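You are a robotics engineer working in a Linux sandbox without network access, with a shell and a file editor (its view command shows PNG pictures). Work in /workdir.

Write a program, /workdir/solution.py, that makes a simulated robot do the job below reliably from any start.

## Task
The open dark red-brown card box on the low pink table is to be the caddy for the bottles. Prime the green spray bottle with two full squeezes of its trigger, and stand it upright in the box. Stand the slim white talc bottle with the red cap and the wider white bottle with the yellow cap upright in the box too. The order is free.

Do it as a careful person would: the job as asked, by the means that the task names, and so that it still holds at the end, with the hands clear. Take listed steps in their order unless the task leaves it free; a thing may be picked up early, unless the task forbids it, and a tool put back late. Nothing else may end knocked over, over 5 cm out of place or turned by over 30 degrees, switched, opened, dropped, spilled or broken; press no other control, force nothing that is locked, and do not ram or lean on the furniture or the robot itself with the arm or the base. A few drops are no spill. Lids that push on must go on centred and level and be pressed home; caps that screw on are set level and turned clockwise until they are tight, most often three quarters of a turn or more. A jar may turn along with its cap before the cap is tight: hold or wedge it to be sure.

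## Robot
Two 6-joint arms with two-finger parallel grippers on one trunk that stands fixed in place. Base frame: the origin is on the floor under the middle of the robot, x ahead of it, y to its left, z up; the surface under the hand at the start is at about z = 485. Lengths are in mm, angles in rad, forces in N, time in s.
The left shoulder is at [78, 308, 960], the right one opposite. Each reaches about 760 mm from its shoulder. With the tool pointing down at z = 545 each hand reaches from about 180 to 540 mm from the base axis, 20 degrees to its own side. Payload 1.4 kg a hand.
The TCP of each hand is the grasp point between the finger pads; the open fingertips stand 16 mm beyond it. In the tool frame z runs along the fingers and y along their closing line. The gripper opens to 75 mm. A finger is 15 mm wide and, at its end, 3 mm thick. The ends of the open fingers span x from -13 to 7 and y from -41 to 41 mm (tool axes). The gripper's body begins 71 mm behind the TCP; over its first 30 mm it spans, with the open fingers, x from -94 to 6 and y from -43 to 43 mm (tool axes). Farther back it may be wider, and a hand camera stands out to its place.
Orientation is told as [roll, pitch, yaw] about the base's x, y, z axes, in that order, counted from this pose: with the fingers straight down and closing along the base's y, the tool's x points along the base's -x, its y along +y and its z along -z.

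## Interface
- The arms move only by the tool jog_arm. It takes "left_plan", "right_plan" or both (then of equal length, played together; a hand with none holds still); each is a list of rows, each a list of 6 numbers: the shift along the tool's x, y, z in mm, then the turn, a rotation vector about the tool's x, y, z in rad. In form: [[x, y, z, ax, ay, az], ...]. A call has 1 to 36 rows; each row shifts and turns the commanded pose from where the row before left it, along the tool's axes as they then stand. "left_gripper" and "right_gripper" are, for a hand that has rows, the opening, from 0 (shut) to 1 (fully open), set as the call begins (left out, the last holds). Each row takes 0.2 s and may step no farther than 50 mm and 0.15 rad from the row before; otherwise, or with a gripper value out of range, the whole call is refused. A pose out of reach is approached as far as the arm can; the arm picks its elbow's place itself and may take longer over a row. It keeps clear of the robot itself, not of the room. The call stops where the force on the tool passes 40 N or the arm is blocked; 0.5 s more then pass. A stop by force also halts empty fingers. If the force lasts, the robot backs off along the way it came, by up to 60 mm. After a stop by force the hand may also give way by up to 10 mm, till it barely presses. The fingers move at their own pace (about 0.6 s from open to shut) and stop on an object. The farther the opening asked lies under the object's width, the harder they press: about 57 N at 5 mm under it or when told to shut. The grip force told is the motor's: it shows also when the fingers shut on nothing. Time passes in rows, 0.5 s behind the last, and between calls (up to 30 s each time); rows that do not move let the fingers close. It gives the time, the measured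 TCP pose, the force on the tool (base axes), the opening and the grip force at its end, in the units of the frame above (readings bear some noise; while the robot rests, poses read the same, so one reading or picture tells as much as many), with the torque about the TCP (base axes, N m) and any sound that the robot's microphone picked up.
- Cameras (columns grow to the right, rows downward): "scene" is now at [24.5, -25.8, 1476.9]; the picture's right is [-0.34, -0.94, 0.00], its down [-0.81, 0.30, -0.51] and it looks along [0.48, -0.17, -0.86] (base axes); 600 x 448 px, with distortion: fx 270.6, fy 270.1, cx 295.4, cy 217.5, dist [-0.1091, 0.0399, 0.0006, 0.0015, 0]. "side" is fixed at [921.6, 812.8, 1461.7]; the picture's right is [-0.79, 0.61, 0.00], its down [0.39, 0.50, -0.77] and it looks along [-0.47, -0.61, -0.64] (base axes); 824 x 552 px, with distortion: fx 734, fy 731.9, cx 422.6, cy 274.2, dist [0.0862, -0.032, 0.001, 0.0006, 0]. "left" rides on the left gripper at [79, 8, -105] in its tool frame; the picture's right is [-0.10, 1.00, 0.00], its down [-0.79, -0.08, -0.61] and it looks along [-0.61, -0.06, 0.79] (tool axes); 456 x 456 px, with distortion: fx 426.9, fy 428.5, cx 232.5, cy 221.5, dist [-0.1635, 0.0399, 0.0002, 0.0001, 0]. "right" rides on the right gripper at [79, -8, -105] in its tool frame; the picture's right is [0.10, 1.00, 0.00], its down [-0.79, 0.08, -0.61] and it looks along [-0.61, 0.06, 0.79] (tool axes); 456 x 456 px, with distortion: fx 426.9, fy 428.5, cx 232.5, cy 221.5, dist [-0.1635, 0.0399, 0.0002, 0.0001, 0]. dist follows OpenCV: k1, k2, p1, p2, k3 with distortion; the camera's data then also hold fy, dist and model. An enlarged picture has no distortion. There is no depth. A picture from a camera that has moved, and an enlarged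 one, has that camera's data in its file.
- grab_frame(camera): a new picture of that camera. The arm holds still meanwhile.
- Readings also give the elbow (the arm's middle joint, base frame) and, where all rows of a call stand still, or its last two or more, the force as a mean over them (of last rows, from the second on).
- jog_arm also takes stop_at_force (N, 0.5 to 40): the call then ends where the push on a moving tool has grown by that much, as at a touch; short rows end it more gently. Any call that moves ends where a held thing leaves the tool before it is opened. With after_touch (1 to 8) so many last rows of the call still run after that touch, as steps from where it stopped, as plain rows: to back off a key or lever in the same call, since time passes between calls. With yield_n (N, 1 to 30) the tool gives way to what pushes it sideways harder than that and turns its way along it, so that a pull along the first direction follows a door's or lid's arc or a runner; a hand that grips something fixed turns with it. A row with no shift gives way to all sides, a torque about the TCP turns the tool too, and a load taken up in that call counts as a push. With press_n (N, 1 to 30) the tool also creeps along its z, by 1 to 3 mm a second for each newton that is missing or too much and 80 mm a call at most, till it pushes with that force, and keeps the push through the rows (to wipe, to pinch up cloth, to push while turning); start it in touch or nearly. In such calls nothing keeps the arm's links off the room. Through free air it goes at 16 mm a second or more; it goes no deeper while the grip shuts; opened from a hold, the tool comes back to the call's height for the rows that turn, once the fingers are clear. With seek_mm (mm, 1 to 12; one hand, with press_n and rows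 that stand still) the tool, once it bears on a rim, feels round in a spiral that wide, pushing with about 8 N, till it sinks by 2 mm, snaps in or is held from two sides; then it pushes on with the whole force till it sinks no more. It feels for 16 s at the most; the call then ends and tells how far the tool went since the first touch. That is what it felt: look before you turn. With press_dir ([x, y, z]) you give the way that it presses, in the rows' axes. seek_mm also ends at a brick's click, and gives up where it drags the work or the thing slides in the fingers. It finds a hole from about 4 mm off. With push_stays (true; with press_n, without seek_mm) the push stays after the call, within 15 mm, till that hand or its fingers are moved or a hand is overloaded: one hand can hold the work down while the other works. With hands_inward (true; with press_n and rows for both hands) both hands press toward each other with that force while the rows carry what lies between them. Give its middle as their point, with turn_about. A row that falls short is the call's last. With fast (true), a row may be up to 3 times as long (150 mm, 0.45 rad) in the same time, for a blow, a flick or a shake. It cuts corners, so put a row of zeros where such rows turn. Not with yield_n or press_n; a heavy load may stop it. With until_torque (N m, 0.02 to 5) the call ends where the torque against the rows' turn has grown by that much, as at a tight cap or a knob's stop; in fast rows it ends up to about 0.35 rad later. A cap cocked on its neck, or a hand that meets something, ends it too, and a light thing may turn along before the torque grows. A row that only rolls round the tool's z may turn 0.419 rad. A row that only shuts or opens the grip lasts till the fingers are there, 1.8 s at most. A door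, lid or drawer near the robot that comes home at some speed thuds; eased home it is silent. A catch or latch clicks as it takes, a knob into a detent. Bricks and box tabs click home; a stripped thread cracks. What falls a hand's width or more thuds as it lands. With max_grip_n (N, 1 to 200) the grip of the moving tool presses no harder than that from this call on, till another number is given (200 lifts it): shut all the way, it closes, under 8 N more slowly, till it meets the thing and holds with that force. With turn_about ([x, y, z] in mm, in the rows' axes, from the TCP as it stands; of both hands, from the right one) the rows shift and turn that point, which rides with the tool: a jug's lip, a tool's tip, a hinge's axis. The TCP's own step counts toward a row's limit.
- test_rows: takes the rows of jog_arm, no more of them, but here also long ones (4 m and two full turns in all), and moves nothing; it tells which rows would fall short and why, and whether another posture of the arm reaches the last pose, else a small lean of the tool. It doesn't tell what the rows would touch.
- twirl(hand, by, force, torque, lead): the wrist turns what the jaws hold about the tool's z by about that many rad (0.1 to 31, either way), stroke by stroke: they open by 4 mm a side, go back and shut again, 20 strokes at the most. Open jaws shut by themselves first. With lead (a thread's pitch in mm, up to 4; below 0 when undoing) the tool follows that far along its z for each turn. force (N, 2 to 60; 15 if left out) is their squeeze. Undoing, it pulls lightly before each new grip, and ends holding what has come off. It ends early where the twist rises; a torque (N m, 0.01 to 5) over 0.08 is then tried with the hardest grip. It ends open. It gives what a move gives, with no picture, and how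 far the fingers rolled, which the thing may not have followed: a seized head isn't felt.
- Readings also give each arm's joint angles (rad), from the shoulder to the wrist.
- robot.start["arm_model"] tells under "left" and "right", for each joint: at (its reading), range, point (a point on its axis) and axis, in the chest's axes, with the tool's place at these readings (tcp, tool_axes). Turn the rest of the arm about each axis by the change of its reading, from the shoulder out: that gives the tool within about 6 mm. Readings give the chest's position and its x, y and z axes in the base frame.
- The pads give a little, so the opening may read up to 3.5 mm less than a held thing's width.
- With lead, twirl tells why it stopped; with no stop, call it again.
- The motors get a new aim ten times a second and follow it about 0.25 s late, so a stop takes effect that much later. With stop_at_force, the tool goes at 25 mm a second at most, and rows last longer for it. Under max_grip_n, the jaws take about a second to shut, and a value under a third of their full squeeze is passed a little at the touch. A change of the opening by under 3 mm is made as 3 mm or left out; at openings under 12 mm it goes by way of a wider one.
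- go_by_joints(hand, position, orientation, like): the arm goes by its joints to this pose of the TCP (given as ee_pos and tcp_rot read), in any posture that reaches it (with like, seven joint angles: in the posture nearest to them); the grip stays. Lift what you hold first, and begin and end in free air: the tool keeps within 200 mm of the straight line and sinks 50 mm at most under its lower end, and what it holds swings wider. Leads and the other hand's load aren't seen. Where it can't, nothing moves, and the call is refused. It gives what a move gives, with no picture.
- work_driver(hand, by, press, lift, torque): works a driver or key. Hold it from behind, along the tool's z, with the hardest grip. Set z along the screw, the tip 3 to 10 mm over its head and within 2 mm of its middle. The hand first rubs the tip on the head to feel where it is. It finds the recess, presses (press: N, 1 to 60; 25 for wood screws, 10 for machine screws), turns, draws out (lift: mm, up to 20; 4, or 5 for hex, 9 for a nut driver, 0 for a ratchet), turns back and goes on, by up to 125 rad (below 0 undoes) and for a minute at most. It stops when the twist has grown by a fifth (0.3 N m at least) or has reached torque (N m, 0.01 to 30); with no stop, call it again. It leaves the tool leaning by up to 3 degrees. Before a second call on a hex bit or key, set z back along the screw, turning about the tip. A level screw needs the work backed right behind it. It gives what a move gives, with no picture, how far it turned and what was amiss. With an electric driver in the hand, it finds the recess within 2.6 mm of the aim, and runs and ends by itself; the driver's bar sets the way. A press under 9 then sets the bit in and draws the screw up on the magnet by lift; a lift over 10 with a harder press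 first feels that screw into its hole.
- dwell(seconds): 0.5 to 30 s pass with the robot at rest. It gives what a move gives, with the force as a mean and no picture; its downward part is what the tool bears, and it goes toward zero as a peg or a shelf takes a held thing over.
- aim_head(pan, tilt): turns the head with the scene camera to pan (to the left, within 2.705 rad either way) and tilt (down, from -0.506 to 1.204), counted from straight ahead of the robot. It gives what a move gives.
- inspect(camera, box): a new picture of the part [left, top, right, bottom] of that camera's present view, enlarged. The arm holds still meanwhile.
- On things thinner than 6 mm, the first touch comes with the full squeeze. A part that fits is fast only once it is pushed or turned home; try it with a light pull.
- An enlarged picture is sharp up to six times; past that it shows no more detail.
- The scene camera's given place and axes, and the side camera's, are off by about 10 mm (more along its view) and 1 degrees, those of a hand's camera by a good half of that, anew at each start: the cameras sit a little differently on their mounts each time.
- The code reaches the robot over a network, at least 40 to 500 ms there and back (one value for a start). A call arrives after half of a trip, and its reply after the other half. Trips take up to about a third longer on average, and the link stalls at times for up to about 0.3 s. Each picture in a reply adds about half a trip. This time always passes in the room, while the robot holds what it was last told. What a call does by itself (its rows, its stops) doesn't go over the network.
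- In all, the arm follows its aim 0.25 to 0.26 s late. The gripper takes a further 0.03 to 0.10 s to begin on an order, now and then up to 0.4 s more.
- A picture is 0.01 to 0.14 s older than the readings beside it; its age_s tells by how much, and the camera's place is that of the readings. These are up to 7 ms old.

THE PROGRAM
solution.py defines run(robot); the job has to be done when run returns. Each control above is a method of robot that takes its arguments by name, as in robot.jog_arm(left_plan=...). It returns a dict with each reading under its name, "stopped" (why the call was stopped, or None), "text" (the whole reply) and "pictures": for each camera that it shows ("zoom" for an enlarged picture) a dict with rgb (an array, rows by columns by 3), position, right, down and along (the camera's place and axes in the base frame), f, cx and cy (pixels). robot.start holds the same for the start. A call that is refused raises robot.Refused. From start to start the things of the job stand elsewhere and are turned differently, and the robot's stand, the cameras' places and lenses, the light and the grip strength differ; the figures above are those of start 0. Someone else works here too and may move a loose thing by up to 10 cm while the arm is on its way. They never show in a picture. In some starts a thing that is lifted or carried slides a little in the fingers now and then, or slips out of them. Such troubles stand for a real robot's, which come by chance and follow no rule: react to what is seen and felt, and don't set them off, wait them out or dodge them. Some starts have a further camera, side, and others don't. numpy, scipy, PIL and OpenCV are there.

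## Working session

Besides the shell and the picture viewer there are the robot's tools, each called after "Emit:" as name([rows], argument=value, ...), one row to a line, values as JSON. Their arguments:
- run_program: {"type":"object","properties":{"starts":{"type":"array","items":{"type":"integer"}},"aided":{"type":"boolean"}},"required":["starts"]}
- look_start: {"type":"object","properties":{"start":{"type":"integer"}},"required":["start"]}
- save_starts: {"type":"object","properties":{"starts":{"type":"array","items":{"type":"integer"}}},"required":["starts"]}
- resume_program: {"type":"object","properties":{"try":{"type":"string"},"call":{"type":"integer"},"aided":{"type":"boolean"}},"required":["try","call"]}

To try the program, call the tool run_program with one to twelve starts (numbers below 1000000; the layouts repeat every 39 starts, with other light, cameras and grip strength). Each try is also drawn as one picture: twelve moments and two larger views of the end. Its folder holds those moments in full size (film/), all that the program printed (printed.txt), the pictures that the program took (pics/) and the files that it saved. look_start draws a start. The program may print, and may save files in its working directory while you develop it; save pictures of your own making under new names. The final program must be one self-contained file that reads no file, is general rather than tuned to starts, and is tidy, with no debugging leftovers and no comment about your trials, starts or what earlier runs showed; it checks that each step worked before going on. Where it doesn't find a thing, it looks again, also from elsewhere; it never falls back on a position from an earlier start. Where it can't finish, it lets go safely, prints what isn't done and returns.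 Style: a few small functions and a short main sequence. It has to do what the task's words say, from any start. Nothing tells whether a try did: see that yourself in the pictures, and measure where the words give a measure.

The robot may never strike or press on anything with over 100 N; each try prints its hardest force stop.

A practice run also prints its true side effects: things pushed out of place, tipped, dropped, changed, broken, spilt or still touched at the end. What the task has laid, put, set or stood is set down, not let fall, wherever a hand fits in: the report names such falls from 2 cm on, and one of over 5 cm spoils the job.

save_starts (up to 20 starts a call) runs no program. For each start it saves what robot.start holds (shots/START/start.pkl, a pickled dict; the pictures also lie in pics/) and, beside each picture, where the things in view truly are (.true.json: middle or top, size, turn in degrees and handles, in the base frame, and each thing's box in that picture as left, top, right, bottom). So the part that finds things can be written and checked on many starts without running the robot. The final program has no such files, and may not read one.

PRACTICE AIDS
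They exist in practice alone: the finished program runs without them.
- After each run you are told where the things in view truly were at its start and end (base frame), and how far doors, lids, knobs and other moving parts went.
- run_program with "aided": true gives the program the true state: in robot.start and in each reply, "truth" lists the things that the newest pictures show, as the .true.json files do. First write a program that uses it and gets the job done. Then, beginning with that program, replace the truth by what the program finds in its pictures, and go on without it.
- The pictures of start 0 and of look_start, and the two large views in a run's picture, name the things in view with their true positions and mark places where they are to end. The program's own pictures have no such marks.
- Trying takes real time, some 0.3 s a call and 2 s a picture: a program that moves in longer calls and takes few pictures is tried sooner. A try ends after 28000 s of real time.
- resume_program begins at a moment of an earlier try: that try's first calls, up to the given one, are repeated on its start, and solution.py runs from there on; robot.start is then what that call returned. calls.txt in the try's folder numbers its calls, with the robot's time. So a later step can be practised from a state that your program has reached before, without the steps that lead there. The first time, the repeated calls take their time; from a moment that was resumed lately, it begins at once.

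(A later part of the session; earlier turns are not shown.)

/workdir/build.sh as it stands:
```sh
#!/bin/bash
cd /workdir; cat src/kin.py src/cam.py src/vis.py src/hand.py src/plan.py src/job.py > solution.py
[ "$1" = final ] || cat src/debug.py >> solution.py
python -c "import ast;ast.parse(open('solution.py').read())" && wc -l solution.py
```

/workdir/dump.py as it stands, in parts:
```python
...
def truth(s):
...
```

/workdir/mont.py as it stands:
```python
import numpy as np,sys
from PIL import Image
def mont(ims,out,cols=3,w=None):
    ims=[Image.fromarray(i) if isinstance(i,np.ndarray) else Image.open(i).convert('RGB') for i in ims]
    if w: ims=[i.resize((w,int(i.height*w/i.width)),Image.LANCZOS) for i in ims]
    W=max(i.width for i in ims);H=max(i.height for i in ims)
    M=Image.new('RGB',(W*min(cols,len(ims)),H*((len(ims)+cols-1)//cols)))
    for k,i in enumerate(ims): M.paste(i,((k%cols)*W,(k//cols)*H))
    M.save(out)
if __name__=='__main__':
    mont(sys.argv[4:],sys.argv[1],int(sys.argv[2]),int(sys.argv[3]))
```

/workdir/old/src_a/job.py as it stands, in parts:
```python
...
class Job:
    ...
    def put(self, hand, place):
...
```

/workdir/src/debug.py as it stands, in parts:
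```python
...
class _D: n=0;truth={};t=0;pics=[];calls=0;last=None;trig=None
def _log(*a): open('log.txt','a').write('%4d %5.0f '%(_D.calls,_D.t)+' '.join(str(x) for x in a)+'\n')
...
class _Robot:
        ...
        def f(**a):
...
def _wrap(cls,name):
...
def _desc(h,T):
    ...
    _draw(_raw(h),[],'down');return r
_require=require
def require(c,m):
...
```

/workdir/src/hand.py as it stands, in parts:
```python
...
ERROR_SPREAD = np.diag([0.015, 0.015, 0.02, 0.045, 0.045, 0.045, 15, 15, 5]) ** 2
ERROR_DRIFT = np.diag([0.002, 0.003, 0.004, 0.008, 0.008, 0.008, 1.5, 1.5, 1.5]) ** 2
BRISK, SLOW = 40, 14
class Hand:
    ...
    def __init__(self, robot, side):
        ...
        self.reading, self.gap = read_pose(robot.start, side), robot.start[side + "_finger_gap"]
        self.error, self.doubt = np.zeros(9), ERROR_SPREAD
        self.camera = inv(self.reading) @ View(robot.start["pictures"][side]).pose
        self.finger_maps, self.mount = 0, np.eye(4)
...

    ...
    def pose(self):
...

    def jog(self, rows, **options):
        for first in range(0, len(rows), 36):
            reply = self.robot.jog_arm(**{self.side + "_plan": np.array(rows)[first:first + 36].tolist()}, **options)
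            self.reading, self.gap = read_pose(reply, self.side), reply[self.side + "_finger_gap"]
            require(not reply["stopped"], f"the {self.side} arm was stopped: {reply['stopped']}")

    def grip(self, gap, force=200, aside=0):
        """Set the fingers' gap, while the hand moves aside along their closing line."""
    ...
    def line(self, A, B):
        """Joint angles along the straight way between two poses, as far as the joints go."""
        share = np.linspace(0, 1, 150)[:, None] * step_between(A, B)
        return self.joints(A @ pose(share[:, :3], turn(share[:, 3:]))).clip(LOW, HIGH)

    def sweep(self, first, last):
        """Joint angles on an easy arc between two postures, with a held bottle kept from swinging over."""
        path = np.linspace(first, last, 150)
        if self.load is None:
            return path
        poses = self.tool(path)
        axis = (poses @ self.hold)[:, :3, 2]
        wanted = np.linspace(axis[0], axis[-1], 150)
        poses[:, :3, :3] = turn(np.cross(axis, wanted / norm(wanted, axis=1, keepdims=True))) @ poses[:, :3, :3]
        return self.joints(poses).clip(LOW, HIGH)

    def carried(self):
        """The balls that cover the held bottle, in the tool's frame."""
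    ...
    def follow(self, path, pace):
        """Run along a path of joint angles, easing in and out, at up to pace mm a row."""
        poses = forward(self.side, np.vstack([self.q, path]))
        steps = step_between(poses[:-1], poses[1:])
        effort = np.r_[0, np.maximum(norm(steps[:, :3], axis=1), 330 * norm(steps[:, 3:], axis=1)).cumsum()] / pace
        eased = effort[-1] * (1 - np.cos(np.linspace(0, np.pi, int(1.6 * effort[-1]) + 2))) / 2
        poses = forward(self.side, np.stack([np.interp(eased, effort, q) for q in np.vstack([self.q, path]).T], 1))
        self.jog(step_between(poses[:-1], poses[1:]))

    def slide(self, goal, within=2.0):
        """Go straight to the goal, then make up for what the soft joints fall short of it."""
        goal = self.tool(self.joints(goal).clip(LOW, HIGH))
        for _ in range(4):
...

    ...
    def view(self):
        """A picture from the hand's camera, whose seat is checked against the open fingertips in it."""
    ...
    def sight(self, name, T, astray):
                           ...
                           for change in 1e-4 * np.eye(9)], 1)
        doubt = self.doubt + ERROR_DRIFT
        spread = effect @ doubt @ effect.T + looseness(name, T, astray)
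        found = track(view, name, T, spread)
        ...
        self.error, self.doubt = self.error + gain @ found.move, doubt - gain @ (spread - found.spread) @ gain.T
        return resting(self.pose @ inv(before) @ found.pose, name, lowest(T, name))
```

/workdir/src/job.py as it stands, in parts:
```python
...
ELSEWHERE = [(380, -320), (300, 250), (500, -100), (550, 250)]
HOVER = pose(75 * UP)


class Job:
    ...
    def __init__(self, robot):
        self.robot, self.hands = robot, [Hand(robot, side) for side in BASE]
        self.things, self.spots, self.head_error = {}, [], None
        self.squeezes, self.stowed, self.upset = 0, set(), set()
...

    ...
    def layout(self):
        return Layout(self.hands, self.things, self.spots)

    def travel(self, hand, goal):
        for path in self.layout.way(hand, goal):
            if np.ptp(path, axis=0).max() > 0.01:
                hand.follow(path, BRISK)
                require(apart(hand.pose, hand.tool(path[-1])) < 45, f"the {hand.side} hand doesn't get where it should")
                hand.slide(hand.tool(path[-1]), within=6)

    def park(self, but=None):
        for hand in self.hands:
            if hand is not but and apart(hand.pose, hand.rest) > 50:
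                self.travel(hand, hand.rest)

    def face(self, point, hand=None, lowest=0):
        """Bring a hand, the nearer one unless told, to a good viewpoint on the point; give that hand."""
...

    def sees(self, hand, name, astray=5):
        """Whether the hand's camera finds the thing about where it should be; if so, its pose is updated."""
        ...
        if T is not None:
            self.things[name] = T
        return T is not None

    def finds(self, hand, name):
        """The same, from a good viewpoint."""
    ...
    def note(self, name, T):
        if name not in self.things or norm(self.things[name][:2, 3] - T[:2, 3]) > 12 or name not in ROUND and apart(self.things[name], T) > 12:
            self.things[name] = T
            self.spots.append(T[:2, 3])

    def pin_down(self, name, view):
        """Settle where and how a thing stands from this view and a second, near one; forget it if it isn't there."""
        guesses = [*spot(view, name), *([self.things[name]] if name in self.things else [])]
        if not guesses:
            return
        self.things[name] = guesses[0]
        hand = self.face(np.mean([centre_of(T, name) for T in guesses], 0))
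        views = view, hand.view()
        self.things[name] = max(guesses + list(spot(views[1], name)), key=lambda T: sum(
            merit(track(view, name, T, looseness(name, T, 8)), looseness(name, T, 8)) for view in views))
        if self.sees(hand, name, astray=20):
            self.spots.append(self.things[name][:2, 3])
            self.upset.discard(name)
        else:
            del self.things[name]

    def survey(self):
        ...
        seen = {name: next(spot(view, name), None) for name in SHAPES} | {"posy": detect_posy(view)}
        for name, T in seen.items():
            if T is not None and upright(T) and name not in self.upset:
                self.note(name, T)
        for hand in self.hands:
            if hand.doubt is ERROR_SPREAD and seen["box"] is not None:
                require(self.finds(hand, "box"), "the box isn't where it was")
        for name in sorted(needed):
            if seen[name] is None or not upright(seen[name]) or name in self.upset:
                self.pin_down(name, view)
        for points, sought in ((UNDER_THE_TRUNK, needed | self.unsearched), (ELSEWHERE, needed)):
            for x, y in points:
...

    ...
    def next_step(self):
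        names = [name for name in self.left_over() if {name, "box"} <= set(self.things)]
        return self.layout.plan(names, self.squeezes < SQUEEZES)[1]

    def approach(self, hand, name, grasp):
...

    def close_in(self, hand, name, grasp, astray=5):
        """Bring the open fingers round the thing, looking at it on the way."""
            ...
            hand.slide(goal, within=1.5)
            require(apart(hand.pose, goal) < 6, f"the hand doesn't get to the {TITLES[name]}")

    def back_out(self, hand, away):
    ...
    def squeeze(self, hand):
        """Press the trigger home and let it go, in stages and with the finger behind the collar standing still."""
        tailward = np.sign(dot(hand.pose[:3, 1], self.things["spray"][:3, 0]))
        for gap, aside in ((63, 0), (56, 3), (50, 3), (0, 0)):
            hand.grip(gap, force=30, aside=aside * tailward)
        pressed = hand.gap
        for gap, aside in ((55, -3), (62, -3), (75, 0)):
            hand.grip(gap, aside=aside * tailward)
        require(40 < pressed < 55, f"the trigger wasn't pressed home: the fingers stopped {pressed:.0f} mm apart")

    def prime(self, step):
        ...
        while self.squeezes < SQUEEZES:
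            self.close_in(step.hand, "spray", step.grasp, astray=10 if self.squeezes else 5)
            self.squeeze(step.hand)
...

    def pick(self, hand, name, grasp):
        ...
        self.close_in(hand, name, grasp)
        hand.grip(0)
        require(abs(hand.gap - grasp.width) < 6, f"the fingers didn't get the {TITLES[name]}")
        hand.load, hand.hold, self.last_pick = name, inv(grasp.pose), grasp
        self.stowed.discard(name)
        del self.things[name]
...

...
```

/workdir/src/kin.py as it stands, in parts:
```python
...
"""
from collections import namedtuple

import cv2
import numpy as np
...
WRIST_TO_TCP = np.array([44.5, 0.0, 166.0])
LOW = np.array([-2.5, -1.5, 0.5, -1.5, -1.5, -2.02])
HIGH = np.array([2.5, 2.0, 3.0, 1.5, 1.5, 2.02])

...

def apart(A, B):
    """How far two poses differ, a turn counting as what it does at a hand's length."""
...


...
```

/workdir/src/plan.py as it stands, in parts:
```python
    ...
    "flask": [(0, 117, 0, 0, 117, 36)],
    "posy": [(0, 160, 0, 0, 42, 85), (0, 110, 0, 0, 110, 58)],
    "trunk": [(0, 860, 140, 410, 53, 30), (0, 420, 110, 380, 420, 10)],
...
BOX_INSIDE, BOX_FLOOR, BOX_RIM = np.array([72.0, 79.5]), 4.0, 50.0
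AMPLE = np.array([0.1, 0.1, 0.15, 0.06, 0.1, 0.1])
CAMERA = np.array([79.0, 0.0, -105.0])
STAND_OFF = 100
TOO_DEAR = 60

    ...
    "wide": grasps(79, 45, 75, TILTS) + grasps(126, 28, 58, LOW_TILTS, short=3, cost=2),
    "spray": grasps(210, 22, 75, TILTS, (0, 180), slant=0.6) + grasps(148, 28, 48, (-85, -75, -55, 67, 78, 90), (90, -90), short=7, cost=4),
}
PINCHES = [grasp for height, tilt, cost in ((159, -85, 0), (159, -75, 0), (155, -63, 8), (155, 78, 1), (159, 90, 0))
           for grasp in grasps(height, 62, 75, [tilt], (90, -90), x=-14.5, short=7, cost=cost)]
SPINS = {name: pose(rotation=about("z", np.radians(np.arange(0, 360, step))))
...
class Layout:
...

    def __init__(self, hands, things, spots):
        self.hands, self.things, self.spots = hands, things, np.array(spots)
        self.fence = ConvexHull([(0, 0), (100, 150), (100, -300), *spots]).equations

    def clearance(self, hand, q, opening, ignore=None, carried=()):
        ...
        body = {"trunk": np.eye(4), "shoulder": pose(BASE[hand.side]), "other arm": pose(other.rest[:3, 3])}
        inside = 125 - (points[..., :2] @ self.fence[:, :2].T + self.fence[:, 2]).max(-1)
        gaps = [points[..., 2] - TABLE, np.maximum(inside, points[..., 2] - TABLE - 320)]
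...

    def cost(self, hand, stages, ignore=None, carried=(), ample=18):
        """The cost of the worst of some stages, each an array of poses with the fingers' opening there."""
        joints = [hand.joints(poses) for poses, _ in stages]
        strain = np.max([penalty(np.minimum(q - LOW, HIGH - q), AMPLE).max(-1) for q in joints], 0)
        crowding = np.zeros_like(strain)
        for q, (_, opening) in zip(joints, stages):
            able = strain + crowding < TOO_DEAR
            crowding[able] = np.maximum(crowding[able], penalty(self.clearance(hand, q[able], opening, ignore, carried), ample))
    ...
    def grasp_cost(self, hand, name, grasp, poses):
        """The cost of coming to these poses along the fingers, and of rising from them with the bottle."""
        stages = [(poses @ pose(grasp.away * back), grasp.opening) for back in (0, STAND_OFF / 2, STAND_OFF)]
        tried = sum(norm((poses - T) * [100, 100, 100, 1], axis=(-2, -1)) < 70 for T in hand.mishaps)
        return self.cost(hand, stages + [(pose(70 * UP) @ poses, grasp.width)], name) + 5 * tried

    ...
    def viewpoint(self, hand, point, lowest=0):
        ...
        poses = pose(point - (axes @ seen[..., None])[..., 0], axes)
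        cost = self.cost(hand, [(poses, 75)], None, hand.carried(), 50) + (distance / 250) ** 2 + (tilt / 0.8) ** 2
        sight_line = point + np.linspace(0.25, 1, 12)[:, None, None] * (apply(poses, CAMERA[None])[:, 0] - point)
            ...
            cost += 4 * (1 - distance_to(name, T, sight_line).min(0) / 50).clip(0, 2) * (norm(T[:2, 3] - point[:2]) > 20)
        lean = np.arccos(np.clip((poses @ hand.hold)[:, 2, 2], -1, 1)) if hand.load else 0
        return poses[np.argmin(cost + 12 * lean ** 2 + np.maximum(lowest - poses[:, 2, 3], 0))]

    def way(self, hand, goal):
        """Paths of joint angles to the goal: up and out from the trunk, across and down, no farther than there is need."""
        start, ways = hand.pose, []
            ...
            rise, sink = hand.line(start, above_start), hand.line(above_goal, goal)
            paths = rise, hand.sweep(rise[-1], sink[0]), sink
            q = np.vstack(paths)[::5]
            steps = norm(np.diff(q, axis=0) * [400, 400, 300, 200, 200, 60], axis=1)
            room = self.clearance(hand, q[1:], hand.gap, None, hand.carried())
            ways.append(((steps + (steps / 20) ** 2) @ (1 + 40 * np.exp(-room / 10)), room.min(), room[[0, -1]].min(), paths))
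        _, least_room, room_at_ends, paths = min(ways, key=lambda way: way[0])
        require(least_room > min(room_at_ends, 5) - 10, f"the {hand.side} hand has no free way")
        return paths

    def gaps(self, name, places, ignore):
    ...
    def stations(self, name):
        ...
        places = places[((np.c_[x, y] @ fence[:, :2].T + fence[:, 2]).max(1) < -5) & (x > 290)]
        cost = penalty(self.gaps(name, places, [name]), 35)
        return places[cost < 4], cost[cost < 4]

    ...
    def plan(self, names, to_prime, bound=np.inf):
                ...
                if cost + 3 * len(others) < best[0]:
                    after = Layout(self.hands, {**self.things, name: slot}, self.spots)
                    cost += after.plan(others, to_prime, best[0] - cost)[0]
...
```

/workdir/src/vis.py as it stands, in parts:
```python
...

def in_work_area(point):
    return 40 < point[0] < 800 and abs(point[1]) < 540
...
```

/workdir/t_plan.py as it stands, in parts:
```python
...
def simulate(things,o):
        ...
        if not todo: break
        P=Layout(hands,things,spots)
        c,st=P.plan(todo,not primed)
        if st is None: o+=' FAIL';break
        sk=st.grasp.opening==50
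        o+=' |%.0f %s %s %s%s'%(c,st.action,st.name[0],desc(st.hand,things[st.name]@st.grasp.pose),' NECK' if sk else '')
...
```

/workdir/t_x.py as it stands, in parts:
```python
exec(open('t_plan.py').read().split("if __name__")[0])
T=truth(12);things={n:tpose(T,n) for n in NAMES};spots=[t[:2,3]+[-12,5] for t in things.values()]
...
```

```bash
cd /workdir; cp -r src old/src_d; python - <<'EOF'
import re
def sub(f,a,b,n=1):
    s=open(f).read(); assert s.count(a)>=1,(f,a); open(f,'w').write(s.replace(a,b) if n==0 else s.replace(a,b,n))
K,H,P,J,D=('src/%s.py'%n for n in('kin','hand','plan','job','debug'))
sub(K,'''LOW = np.array([-2.5, -1.5, 0.5, -1.5, -1.5, -2.02])
HIGH = np.array([2.5, 2.0, 3.0, 1.5, 1.5, 2.02])''','''LOW = np.array([-2.5, -1.49, 0.5, -1.49, -1.49, -2.01])
HIGH = np.array([2.5, 2.01, 3.0, 1.49, 1.49, 2.01])
SPARE_RANGE = 0.03''')
sub(K,'''def apart(A, B):''','''def stepped(A, step):
    return A @ pose(step[..., :3], turn(step[..., 3:]))


def apart(A, B):''')
sub(H,'''ERROR_DRIFT = np.diag([0.002, 0.003, 0.004, 0.008, 0.008, 0.008, 1.5, 1.5, 1.5]) ** 2''','''ERROR_DRIFT = np.diag([0.002, 0.002, 0.002, 0.005, 0.005, 0.005, 2, 2, 1.2]) ** 2''')
sub(H,'''        self.error, self.doubt = np.zeros(9), ERROR_SPREAD
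''','''        self.aim = self.reading
        self.error, self.doubt, self.learnt_at = np.zeros(9), ERROR_SPREAD, self.q
''')
sub(H,'''    def jog(self, rows, **options):
        for first in range(0, len(rows), 36):
            reply = self.robot.jog_arm(**{self.side + "_plan": np.array(rows)[first:first + 36].tolist()}, **options)
            self.reading, self.gap = read_pose(reply, self.side), reply[self.side + "_finger_gap"]
            require(not reply["stopped"], f"the {self.side} arm was stopped: {reply['stopped']}")
''','''    def reach(self, poses):
        """Joint angles for poses; where a joint is at its end, the position is kept rather than the turn."""
        wanted, weights = self.joints(poses), np.array([1, 1, 1, 40, 40, 40])
        q = wanted.clip(LOW, HIGH)
        for _ in range(4 if (q != wanted).any() else 0):
            tool = self.tool(q)
            slopes = np.stack([step_between(tool, self.tool(q + change)) * weights / 1e-4 for change in 1e-4 * np.eye(6)], -1)
            slopes *= ((q > LOW) & (q < HIGH))[..., None, :]
            change = np.linalg.pinv(slopes) @ (step_between(tool, poses) * weights)[..., None]
            q = (q + change[..., 0].clip(-0.2, 0.2)).clip(LOW, HIGH)
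        return q

    def jog(self, rows, **options):
        """Play rows, and keep account of the pose that the arm has been told."""
        for part in np.split(np.array(rows, float), range(36, len(rows), 36)):
            reply = self.robot.jog_arm(**{self.side + "_plan": part.tolist()}, **options)
            self.reading, self.gap = read_pose(reply, self.side), reply[self.side + "_finger_gap"]
            cut_short = reply["stopped"] or "out of reach" in reply["text"]
            self.aim = self.reading if cut_short else reduce(stepped, part, self.aim)
            require(not reply["stopped"], f"the {self.side} arm was stopped: {reply['stopped']}")
            if cut_short:
                break
''')
sub(K,'from collections import namedtuple\n','from collections import namedtuple\nfrom functools import reduce\n')
sub(H,'''        share = np.linspace(0, 1, 150)[:, None] * step_between(A, B)
        return self.joints(A @ pose(share[:, :3], turn(share[:, 3:]))).clip(LOW, HIGH)

    def sweep(self, first, last):
        """Joint angles on an easy arc between two postures, with a held bottle kept from swinging over."""
        path = np.linspace(first, last, 150)
        if self.load is None:
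            return path
        poses = self.tool(path)
        axis = (poses @ self.hold)[:, :3, 2]
        wanted = np.linspace(axis[0], axis[-1], 150)
        poses[:, :3, :3] = turn(np.cross(axis, wanted / norm(wanted, axis=1, keepdims=True))) @ poses[:, :3, :3]
        return self.joints(poses).clip(LOW, HIGH)
''','''        return self.reach(stepped(A, np.linspace(0, 1, 20)[:, None] * step_between(A, B)))

    def sweeps(self, first, last):
        """Joint angles on an easy arc between two postures and, if there is one, on an arc that steadies the load."""
        path = np.linspace(first, last, 50)
        yield path
        if self.load:
            poses = self.tool(path)
            axis = (poses @ self.hold)[:, :3, 2]
            wanted = np.linspace(axis[0], axis[-1], len(path))
            poses[:, :3, :3] = turn(np.cross(axis, wanted / norm(wanted, axis=1, keepdims=True))) @ poses[:, :3, :3]
            path = self.joints(poses)
            if np.abs(path - path.clip(LOW, HIGH)).max() < SPARE_RANGE and np.abs(np.diff(path, axis=0)).max() < 0.2:
                yield path

    def lean(self, poses):
        """How far from upright a held bottle would be at these poses of the hand."""
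        return np.arccos(np.clip((poses @ self.hold)[..., 2, 2], -1, 1)) if self.load else np.zeros(len(poses))
''')
sub(H,'''        poses = forward(self.side, np.vstack([self.q, path]))
        steps = step_between(poses[:-1], poses[1:])
        effort = np.r_[0, np.maximum(norm(steps[:, :3], axis=1), 330 * norm(steps[:, 3:], axis=1)).cumsum()] / pace
        eased = effort[-1] * (1 - np.cos(np.linspace(0, np.pi, int(1.6 * effort[-1]) + 2))) / 2
        poses = forward(self.side, np.stack([np.interp(eased, effort, q) for q in np.vstack([self.q, path]).T], 1))
        self.jog(step_between(poses[:-1], poses[1:]))
''','''        told = inverse(self.side, self.aim)
        path = np.vstack([told, (path + told - self.q).clip(LOW - SPARE_RANGE, HIGH + SPARE_RANGE)])
        steps = step_between(forward(self.side, path[:-1]), forward(self.side, path[1:]))
        effort = np.r_[0, np.maximum(norm(steps[:, :3], axis=1), 330 * norm(steps[:, 3:], axis=1)).cumsum()] / pace
        eased = effort[-1] * (1 - np.cos(np.linspace(0, np.pi, int(1.6 * effort[-1]) + 2))) / 2
        poses = forward(self.side, np.stack([np.interp(eased, effort, q) for q in path.T], 1))
        self.jog(step_between(poses[:-1], poses[1:]))
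''')
sub(H,'goal = self.tool(self.joints(goal).clip(LOW, HIGH))','goal = self.tool(self.reach(goal))')
sub(H,'doubt = self.doubt + ERROR_DRIFT\n','doubt = self.doubt + ERROR_DRIFT * (1 + 5 * min(norm(self.q - self.learnt_at), 1.5))\n')
sub(H,'''        return resting(self.pose @ inv(before)''','''        self.learnt_at = self.q
        return resting(self.pose @ inv(before)''')
# planner
sub(P,'"posy": [(0, 160, 0, 0, 42, 85), (0, 110, 0, 0, 110, 58)],','"posy": [(0, 162, 0, 0, 46, 92), (0, 113, 0, 0, 113, 64)],')
sub(P,'''    "spray": grasps(210, 22, 75, TILTS, (0, 180), slant=0.6) + grasps(148, 28, 48, (-85, -75, -55, 67, 78, 90), (90, -90), short=7, cost=4),
''','''    "spray": grasps(210, 22, 75, TILTS, (0, 180), slant=0.6)
    + grasps(148, 28, 48, (-85, -72, -55), range(-90, 91, 30), short=7, cost=5)
    + grasps(151, 28, 48, (67, 78, 90), (90, 108, 165, 195, 252, 270), short=7, cost=5),
''')
sub(P,'''    def __init__(self, hands, things, spots):
        self.hands, self.things, self.spots = hands, things, np.array(spots)
''','''    def __init__(self, hands, things, spots, verge):
        self.hands, self.things, self.spots, self.verge = hands, things, np.array(spots), verge
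''')
sub(P,'inside = 125 - ','inside = self.verge - ')
sub(P,'''        """The cost of the worst of some stages, each an array of poses with the fingers' opening there."""
        joints = [hand.joints(poses) for poses, _ in stages]
        strain = np.max([penalty(np.minimum(q - LOW, HIGH - q), AMPLE).max(-1) for q in joints], 0)
        crowding = np.zeros_like(strain)
        for q, (_, opening) in zip(joints, stages):
''','''        """The cost of the worst of some stages: poses, the fingers' opening and how far the wrist may fall short."""
        joints = [hand.joints(poses) for poses, _, _ in stages]
        strain = np.max([penalty(np.minimum(q - LOW, HIGH - q) + slack * WRIST_JOINTS, AMPLE).max(-1)
                         for q, (_, _, slack) in zip(joints, stages)], 0)
        crowding = np.zeros_like(strain)
        for q, (_, opening, _) in zip(joints, stages):
''')
sub(P,'AMPLE = np.array([0.1, 0.1, 0.15, 0.06, 0.1, 0.1])','AMPLE, WRIST_JOINTS = np.array([0.1, 0.1, 0.15, 0.08, 0.1, 0.1]), np.array([0, 0, 0, 1, 1, 1])')
sub(P,'''        stages = [(poses @ pose(grasp.away * back), grasp.opening) for back in (0, STAND_OFF / 2, STAND_OFF)]
''','''        stages = [(poses @ pose(grasp.away * STAND_OFF * share), grasp.opening, 0.1 * share) for share in (0, 0.5, 1)]
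''')
sub(P,'[(pose(70 * UP) @ poses, grasp.width)]','[(HOVER @ poses, grasp.width, 0.03)]')
sub(P,'STAND_OFF = 100\n','STAND_OFF, HOVER = 100, pose(75 * UP)\n')
sub(J,'HOVER = pose(75 * UP)\n','VERGES = 125, 200\n')
sub(P,'''[(poses, 75)], None, hand.carried(), 50) + (distance / 250) ** 2 + (tilt / 0.8) ** 2''','''[(poses, 75, 0)], None, hand.carried(), 50) + (distance / 250) ** 2 + ((tilt + 0.15) / 0.6) ** 2''')
sub(P,'''        lean = np.arccos(np.clip((poses @ hand.hold)[:, 2, 2], -1, 1)) if hand.load else 0
        return poses[np.argmin(cost + 12 * lean ** 2 + np.maximum(lowest - poses[:, 2, 3], 0))]
''','''        return poses[np.argmin(cost + 12 * hand.lean(poses) ** 2 + np.maximum(lowest - poses[:, 2, 3], 0))]
''')
sub(P,'''            paths = rise, hand.sweep(rise[-1], sink[0]), sink
            q = np.vstack(paths)[::5]
            steps = norm(np.diff(q, axis=0) * [400, 400, 300, 200, 200, 60], axis=1)
            room = self.clearance(hand, q[1:], hand.gap, None, hand.carried())
            ways.append(((steps + (steps / 20) ** 2) @ (1 + 40 * np.exp(-room / 10)), room.min(), room[[0, -1]].min(), paths))
        _, least_room, room_at_ends, paths = min(ways, key=lambda way: way[0])
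        require(least_room > min(room_at_ends, 5) - 10, f"the {hand.side} hand has no free way")
        return paths
''','''            for across in hand.sweeps(rise[-1], sink[0]):
                q = np.vstack([rise, across, sink])
                steps = norm(np.diff(q, axis=0) * [400, 400, 300, 200, 200, 60], axis=1)
                room = self.clearance(hand, q, hand.gap, None, hand.carried())
                unease = 1 + 60 * np.exp(-room / 14) + 6 * hand.lean(hand.tool(q)) ** 2
                ways.append(((steps + (steps / 20) ** 2) @ unease[1:], room, (rise, across, sink)))
        _, room, paths = min(ways, key=lambda way: way[0])
        require(room.min() > min(room[0], room[-1], 5) - 10, f"the {hand.side} hand has no free way")
        return zip(paths, map(np.min, np.split(room, [len(paths[0]), -len(paths[2])])))
''')
sub(P,'"""Paths of joint angles to the goal: up and out from the trunk, across and down, no farther than there is need."""','"""Paths of joint angles to the goal, each with its least room: up and out as far as need be, across and down."""')
sub(P,'''        cost = penalty(self.gaps(name, places, [name]), 35)
''','''        if "box" in self.things:
            places = places[(np.abs((inv(self.things["box"]) @ places)[:, :2, 3]) > BOX_INSIDE).any(1)]
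        cost = penalty(self.gaps(name, places, [name]), 35)
''')
sub(P,'after = Layout(self.hands, {**self.things, name: slot}, self.spots)','after = Layout(self.hands, {**self.things, name: slot}, self.spots, self.verge)')
# job
sub(J,'self.things, self.spots, self.head_error = {}, [], None','self.things, self.spots, self.verge, self.head_error = {}, [], VERGES[0], None')
sub(J,'return Layout(self.hands, self.things, self.spots)','return Layout(self.hands, self.things, self.spots, self.verge)')
sub(J,'''        for path in self.layout.way(hand, goal):
            if np.ptp(path, axis=0).max() > 0.01:
                hand.follow(path, BRISK)
''','''        for path, room in self.layout.way(hand, goal):
            if np.ptp(path, axis=0).max() > 0.01:
                hand.follow(path, np.clip(room, 1.5 * SLOW, BRISK))
''')
sub(J,'def sees(self, hand, name, astray=5):','def sees(self, hand, name, astray=3):')
sub(J,'''        if name not in self.things or norm(self.things[name][:2, 3] - T[:2, 3]) > 12 or name not in ROUND and apart(self.things[name], T) > 12:
            self.things[name] = T
            self.spots.append(T[:2, 3])
''','''        self.things[name] = T
        if all(norm(T[:2, 3] - other) > 20 for other in self.spots):
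            self.spots.append(T[:2, 3])
''')
sub(J,'''        guesses = [*spot(view, name), *([self.things[name]] if name in self.things else [])]
        if not guesses:
            return
        self.things[name] = guesses[0]
        hand = self.face(np.mean([centre_of(T, name) for T in guesses], 0))
        views = view, hand.view()
        self.things[name] = max(guesses + list(spot(views[1], name)), key=lambda T: sum(
            merit(track(view, name, T, looseness(name, T, 8)), looseness(name, T, 8)) for view in views))
        if self.sees(hand, name, astray=20):
            self.spots.append(self.things[name][:2, 3])
            self.upset.discard(name)
        else:
            del self.things[name]
''','''        spotted = list(spot(view, name))
        guesses = spotted + [self.things[name]] if name in self.things else spotted
        if not guesses:
            return
        self.things[name] = guesses[0]
        hand = self.face(np.mean([centre_of(T, name) for T in guesses], 0))
        views = view, hand.view()
        self.things[name] = max(guesses + list(spot(views[1], name)), key=lambda T: likelihood(views, name, T))
        if self.sees(hand, name, astray=20):
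            self.note(name, self.things[name])
            self.upset.discard(name)
        else:
            del self.things[name]
''')
sub('src/vis.py','''def in_work_area(point):''','''def likelihood(views, name, T):
    """How well these views bear a pose out; one in which it is hidden says nothing either way."""
    spread = looseness(name, T, 8)
    fits = [track(view, name, T, spread) for view in views]
    return 0.2 * upright(T) + sum(merit(found, spread) - 0.4 for found in fits if found.match)


def in_work_area(point):''')
sub(J,'''        for name, T in seen.items():
            if T is not None and upright(T) and name not in self.upset:
                self.note(name, T)
        for hand in self.hands:
            if hand.doubt is ERROR_SPREAD and seen["box"] is not None:
                require(self.finds(hand, "box"), "the box isn't where it was")
        for name in sorted(needed):
            if seen[name] is None or not upright(seen[name]) or name in self.upset:
                self.pin_down(name, view)
''','''        standing = {name: T for name, T in seen.items() if T is not None and upright(T)}
        for name, T in standing.items():
            self.note(name, T)
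        for hand in self.hands:
            if hand.doubt is ERROR_SPREAD and "box" in standing:
                require(self.finds(hand, "box"), "the box isn't where it was")
        for name in sorted(needed - set(standing) | self.upset):
            if name in self.upset or name not in self.things or not self.finds(None, name):
                self.pin_down(name, view)
''')
sub(J,'''        names = [name for name in self.left_over() if {name, "box"} <= set(self.things)]
        return self.layout.plan(names, self.squeezes < SQUEEZES)[1]
''','''        """The first step of a plan for all bottles that are left or, failing that, for one of them."""
        names = [name for name in self.left_over() if {name, "box"} <= set(self.things)]
        for part in [names] + [[name] for name in names if names != [name]]:
            for self.verge in VERGES:
                if step := self.layout.plan(part, self.squeezes < SQUEEZES)[1]:
                    return step
        return None
''')
sub(J,'def close_in(self, hand, name, grasp, astray=5):','def close_in(self, hand, name, grasp, astray=3):')
sub(J,'''            require(apart(hand.pose, goal) < 6, f"the hand doesn't get to the {TITLES[name]}")
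''','''            miss = step_between(goal, hand.pose)
            require(norm(miss[:3]) < 6 and norm(miss[3:]) < 0.1 + back / 500, f"the hand doesn't get to the {TITLES[name]}")
''')
sub(J,'''        """Press the trigger home and let it go, in stages and with the finger behind the collar standing still."""
''','''        """Press the trigger home and let it go, the hand giving way so that the finger behind the collar stays put."""
''')
sub(J,'''        for gap, aside in ((63, 0), (56, 3), (50, 3), (0, 0)):
            hand.grip(gap, force=30, aside=aside * tailward)
        pressed = hand.gap
        for gap, aside in ((55, -3), (62, -3), (75, 0)):
            hand.grip(gap, aside=aside * tailward)
''','''        hand.grip(65)
        hand.grip(0, force=30, aside=6 * tailward)
        pressed = hand.gap
        hand.grip(75, aside=-6 * tailward)
''')
sub(J,'astray=10 if self.squeezes else 5','astray=10 if self.squeezes else 3')
sub(J,'''        hand.grip(0)
        require(abs(hand.gap - grasp.width) < 6, f"the fingers didn't get the {TITLES[name]}")
        hand.load, hand.hold, self.last_pick = name, inv(grasp.pose), grasp
''','''        miss = step_between(self.things[name] @ grasp.pose, hand.pose) * [1, 0, 1, 0, 1, 0]
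        hand.grip(0)
        require(abs(hand.gap - grasp.width) < 6, f"the fingers didn't get the {TITLES[name]}")
        hand.load, hand.hold, self.last_pick = name, inv(stepped(grasp.pose, miss)), grasp
''')
sub(J,'''        for hand in self.hands:
            if hand.load and hand.gap > 12:
''','''        for hand in self.hands:
            if hand.load:
                hand.grip(0)
            if hand.load and hand.gap > 12:
''')
sub(D,'''_require=require''','''@_wrap(Hand,'follow')
def _(f,h,path,pace):
    f(h,path,pace)
    open('lead.txt','a').write('%d %s %.0f q %s lead %s miss %s\\n'%(_D.calls,h.side[0],pace,h.q.round(2).tolist(),(1000*(inverse(h.side,h.aim)-h.q)).round().astype(int).tolist(),step_between(h.tool(path[-1]),h.pose)[:3]))
_way=Layout.way
def _w(L,h,goal):
    t=time.process_time();w=list(_way(L,h,goal));_log('  way',h.side[0],h.load,_desc(h,goal),goal[:2,3].round(),'room',[round(r) for _,r in w],'lean %.0f'%np.degrees(max(h.lean(h.tool(p)).max() for p,_ in w)),'%.1fs'%(time.process_time()-t));return w
Layout.way=_w
_require=require''')
sub('t_plan.py','P=Layout(hands,things,spots)','P=Layout(hands,things,spots,125)')
sub('t_plan.py','sk=st.grasp.opening==50','sk=st.grasp.opening==48')
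EOF
./build.sh; export OMP_NUM_THREADS=1; (python t_plan.py "range(0,39,2)" > /tmp/p0.txt 2>&1 &) ; timeout 560 python t_plan.py "range(1,39,2)" > /tmp/p1.txt 2>&1; sleep 10; cat /tmp/p0.txt /tmp/p1.txt | sort -n | cut -c1-220
```

```text
1228 solution.py
 0 |19 stow w r t-0 h-34 z79 |14 stow t r t15 h82 z85 |8 prime s r t78 h38 z152 |4 stow s r t15 h-52 z209 4s
 1 |39 stow w l t40 h-57 z76 |33 stow t r t40 h51 z83 |27 shift s l t-0 h53 z210 |15 prime s r t78 h-67 z152 |4 stow s r t50 h25 z206 16s
 2 |32 stow w r t30 h27 z76 |26 stow t l t50 h-38 z82 |19 shift s l t-15 h-42 z211 |7 prime s r t78 h44 z152 |4 stow s r t15 h-48 z209 7s
 3 |30 stow w r t15 h-38 z78 |25 stow t l t50 h-47 z82 |18 shift s l t-0 h43 z210 |7 prime s r t78 h47 z152 |5 stow s r t15 h-45 z209 7s
 4 |23 stow w l t-0 h-56 z79 |17 stow t l t50 h-44 z82 |9 prime s l t-75 h-124 z166 |5 stow s l t-30 h-37 z212 4s
 5 |36 stow w r t30 h-27 z76 |30 stow t r t30 h-42 z84 |24 shift s r t40 h-12 z207 |11 prime s r t78 h-37 z152 |4 stow s r t40 h52 z207 16s
 6 |41 stow w r t30 h-76 z76 |35 prime s r t-63 h107 z163 |21 shift t l t40 h-57 z83 |10 stow t r t30 h-29 z84 |3 stow s r t40 h18 z207 17s
 7 |29 stow w r t30 h-20 z76 |23 stow t r t40 h-15 z83 |18 prime s l t78 h50 z152 |15 stow s l t67 h49 z149 NECK 5s
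 8 |38 stow w r t50 h-29 z75 |31 stow t l t60 h-21 z82 |18 prime s l t90 h54 z154 |16 stow s r t67 h-2 z149 NECK 11s
 9 |47 stow w r t30 h86 z76 |41 stow t l t40 h-87 z83 |35 shift s l t-15 h-78 z211 |23 prime s r t-63 h-108 z163 |4 stow s r t-15 h-19 z211 71s
10 |29 stow w l t40 h9 z76 |23 stow t l t40 h-1 z83 |16 prime s l t78 h30 z152 |14 stow s l t67 h29 z149 NECK 4s
11 |39 stow w l t40 h-38 z76 |33 stow t l t60 h-27 z82 |22 shift s r t30 h42 z208 |10 prime s r t78 h-65 z152 |5 stow s r t40 h27 z207 17s
12 |43 stow t r t40 h-16 z83 |37 stow w r t50 h-0 z124 |28 shift s l t67 h32 z149 NECK |6 prime s l t78 h-48 z152 |3 stow s r t30 h-29 z208 66s
13 |33 stow w r t30 h22 z76 |27 stow t l t50 h-70 z82 |17 shift s l t30 h45 z208 |7 prime s r t78 h51 z152 |3 stow s r t40 h-41 z207 8s
14 |40 stow w r t40 h-5 z76 |34 stow t l t60 h-17 z82 |28 shift s l t15 h65 z209 |15 prime s r t78 h55 z152 |3 stow s r t15 h-37 z209 20s
15 |40 stow w l t30 h-15 z76 |34 stow t r t30 h-49 z84 |28 shift s l t-15 h-114 z211 |17 prime s r t78 h36 z152 |14 stow s r t67 h38 z149 NECK 20s
16 |39 stow w r t30 h71 z76 |33 stow t l t60 h-33 z82 |23 shift s r t-0 h-59 z210 |8 prime s l t78 h-36 z152 |5 stow s r t-0 h-24 z210 13s
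17 |41 stow w r t40 h-45 z76 |34 stow t r t60 h-69 z96 |16 prime s r t78 h-13 z152 |14 stow s r t67 h7 z149 NECK 10s
18 |39 stow w l t40 h-56 z76 |32 stow t r t40 h22 z83 |26 shift s l t-0 h-43 z210 |9 prime s l t78 h61 z152 |4 stow s l t50 h-29 z206 16s
19 |40 stow w r t30 h-7 z76 |33 stow t r t40 h-77 z98 |19 shift s r t15 h71 z209 |8 prime s r t78 h-61 z152 |4 stow s r t40 h29 z207 16s
20 |49 stow w l t40 h-60 z76 |43 stow t l t65 h-27 z78 |29 shift s l t-55 h-76 z156 NECK |5 prime s r t78 h25 z152 |2 stow s l t-15 h4 z211 85s
21 |40 stow w r t30 h-67 z76 |34 stow t l t40 h-40 z83 |28 shift s l t-0 h-33 z210 |15 prime s l t78 h-40 z152 |6 stow s r t-15 h-35 z211 32s
22 |141 stow t r t50 h-66 z82 |134 stow w r t60 h-15 z123 FAIL 25s
23 |29 stow w r t-0 h10 z79 |24 stow t r t15 h95 z85 |18 prime s l t-75 h-110 z166 |14 stow s r t67 h16 z149 NECK 4s
24 |31 stow w r t30 h-42 z76 |25 stow t r t15 h15 z85 |19 shift s l t15 h-12 z209 |7 prime s l t78 h-48 z152 |4 stow s r t40 h-32 z207 7s
25 |34 stow w l t50 h-17 z75 |28 stow t l t60 h-52 z82 |20 shift s l t30 h45 z208 |7 prime s l t78 h-55 z152 |4 stow s r t50 h-34 z206 7s
26 |34 stow w l t50 h-28 z75 |28 stow t l t50 h-37 z82 |21 shift s l t15 h76 z209 |10 prime s l t78 h56 z152 |7 stow s l t60 h-34 z206 7s
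27 |34 stow w r t50 h34 z75 |27 stow t l t40 h-44 z83 |21 shift s r t40 h50 z207 |9 prime s l t78 h-51 z152 |4 stow s l t40 h41 z207 7s
28 |30 stow w l t40 h-25 z76 |24 stow t l t60 h-36 z82 |17 prime s l t78 h61 z152 |14 stow s l t67 h62 z149 NECK 4s
29 |49 stow w l t40 h60 z76 |43 stow t l t40 h-57 z83 |37 shift s l t67 h13 z149 NECK |11 prime s l t-75 h113 z166 |7 stow s r t-15 h107 z211 66s
30 |38 stow w r t40 h-25 z76 |30 shift s l t15 h-14 z209 |24 stow t r t30 h90 z84 |19 shift s r t40 h-35 z207 |7 prime s r t78 h-34 z152 |4 stow s r t40 h55 z207 32s
31 |46 stow t r t-45 h47 z90 |35 stow w r t40 h82 z76 |28 shift s l t67 h15 z149 NECK |6 prime s r t78 h-32 z152 |4 stow s r t50 h58 z206 52s
32 |45 stow w r t50 h8 z75 |39 stow t r t30 h100 z84 |29 shift s l t67 h22 z149 NECK |7 prime s r t78 h-32 z152 |4 stow s r t40 h57 z207 42s
33 |32 stow w r t-0 h-4 z79 |26 stow t l t60 h-48 z82 |19 shift s r t-15 h-112 z211 |6 prime s l t78 h-62 z152 |3 stow s r t-15 h-63 z211 15s
34 |42 stow w r t30 h-10 z76 |36 stow t r t15 h-90 z85 |28 shift s l t67 h21 z149 NECK |6 prime s r t78 h-60 z152 |4 stow s r t40 h30 z207 14s
35 |30 stow w r t15 h-45 z78 |24 stow t r t30 h-86 z84 |18 shift s r t40 h-24 z207 |6 prime s r t78 h-63 z152 |3 stow s r t30 h29 z208 6s
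36 |41 stow w r t40 h17 z76 |35 stow t l t30 h-71 z84 |29 shift s r t-15 h44 z211 |17 prime s l t78 h-58 z152 |14 stow s l t67 h-59 z149 NECK 23s
37 |66 shift t l t15 h-43 z85 |55 stow t r t50 h-27 z82 |48 shift s l t15 h3 z209 |36 prime s l t78 h54 z152 |31 stow s r t67 h-12 z149 NECK |10 stow w r t40 h-15 z125 52s
38 |19 stow w r t30 h-61 z76 |13 stow t r t30 h-51 z84 |7 prime s r t78 h41 z152 |3 stow s r t50 h-49 z206 4s
```

```bash
cd /workdir; export OMP_NUM_THREADS=1; cat > t_x.py <<'EOF'
exec(open('t_plan.py').read().split("if __name__")[0])
for s in (22,37,9):
  T=truth(s);things={n:tpose(T,n) for n in NAMES};spots=[t[:2,3] for t in things.values()]
  print({n:t[:2,3] for n,t in things.items()},T[NAMES['spray']]['yaw'])
  for verge in (125,200):
    L=Layout(hands,things,spots,verge);Tt=things['spray'][None];ch=GRASPS['spray']
    take=L.grasp_costs('spray',Tt,ch)[0][...,0]
    for hi,gi in np.argwhere(take<60): print('take',desc(hands[hi],Tt[0]@ch[gi].pose),round(take[hi,gi]),end=';')
    pin=L.grasp_costs('spray',Tt,PINCHES)[0][...,0];print('pinch',pin.min())
    slots,c=L.slots('spray',True);put=L.grasp_costs('spray',slots,ch).min(-1)+c[:,None,None];print('put',put.min((0,2)))
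    st,c=L.stations('spray');print(len(st),'pinch there',L.grasp_costs('spray',st,PINCHES).min())
EOF
python t_x.py; python -c "
from mont import mont
mont(['shots/22/pics/000_side.png','shots/37/pics/000_side.png'],'pics/z.png',2,800)"; ls shots/22 shots/22/pics
```

```text
{'talc': array([440.,   7.]), 'wide': array([506.,  70.]), 'box': array([661., -67.]), 'spray': array([615.3, 132.9]), 'flask': array([ 296., -140.]), 'posy': array([ 484., -188.])} 28.0
take l t30 h45 z208 1;take l t40 h45 z207 0;take l t50 h45 z206 1;take l t60 h45 z206 1;take r t60 h-10 z206 21;pinch 10002.212973501464
put [1.7 1.5]
25 pinch there 3.864202105635119
take l t30 h45 z208 1;take l t40 h45 z207 0;take l t50 h45 z206 1;take l t60 h45 z206 1;take r t60 h-10 z206 21;pinch 10002.212973501464
put [1.7 1.5]
25 pinch there 2.6525819986601418
{'talc': array([332.,  25.]), 'wide': array([401., 105.]), 'box': array([ 658., -104.]), 'spray': array([527.1, 160. ]), 'flask': array([ 243., -122.]), 'posy': array([ 431., -170.])} -14.0
take l t-0 h3 z210 6;take l t15 h3 z209 0;take l t30 h3 z208 0;take l t40 h3 z207 1;take l t50 h3 z206 1;pinch 144.803512141085
put [2.2 1.7]
138 pinch there 7.1944846072356
take l t-0 h3 z210 6;take l t15 h3 z209 0;take l t30 h3 z208 0;take l t40 h3 z207 0;take l t50 h3 z206 1;take l t60 h3 z206 5;pinch 144.803512141085
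put [2.2 1.7]
138 pinch there 2.5122928054823443
{'talc': array([244., -94.]), 'wide': array([365., -31.]), 'box': array([ 549., -126.]), 'spray': array([345.2,  92.6]), 'flask': array([ 152., -213.]), 'posy': array([ 340., -260.])} 67.0
take l t-0 h104 z210 1;take l t15 h104 z209 3;take l t-45 h-78 z214 2;take l t-30 h-78 z212 1;take l t-15 h-78 z211 1;take l t-0 h-78 z210 12;take r t-0 h13 z210 2;take r t15 h13 z209 0;take r t30 h13 z208 0;take r t40 h13 z207 1;take r t50 h13 z206 4;pinch 10001.47799431454
put [0.8 0.5]
27 pinch there 238.6408298850911
take l t-30 h104 z212 1;take l t-15 h104 z211 1;take l t-0 h104 z210 1;take l t15 h104 z209 3;take l t-45 h-78 z214 2;take l t-30 h-78 z212 1;take l t-15 h-78 z211 1;take l t-0 h-78 z210 0;take l t15 h-78 z209 2;take r t-0 h13 z210 1;take r t15 h13 z209 0;take r t30 h13 z208 0;take r t40 h13 z207 1;take r t50 h13 z206 4;pinch 10001.47799431454
put [0.8 0.4]
27 pinch there 238.6408298850911
shots/22:
pics
start.pkl

shots/22/pics:
000_left.json
000_left.png
000_left.true.json
000_right.json
000_right.png
000_right.true.json
000_scene.json
000_scene.png
000_scene.true.json
000_side.json
000_side.png
000_side.true.json
```

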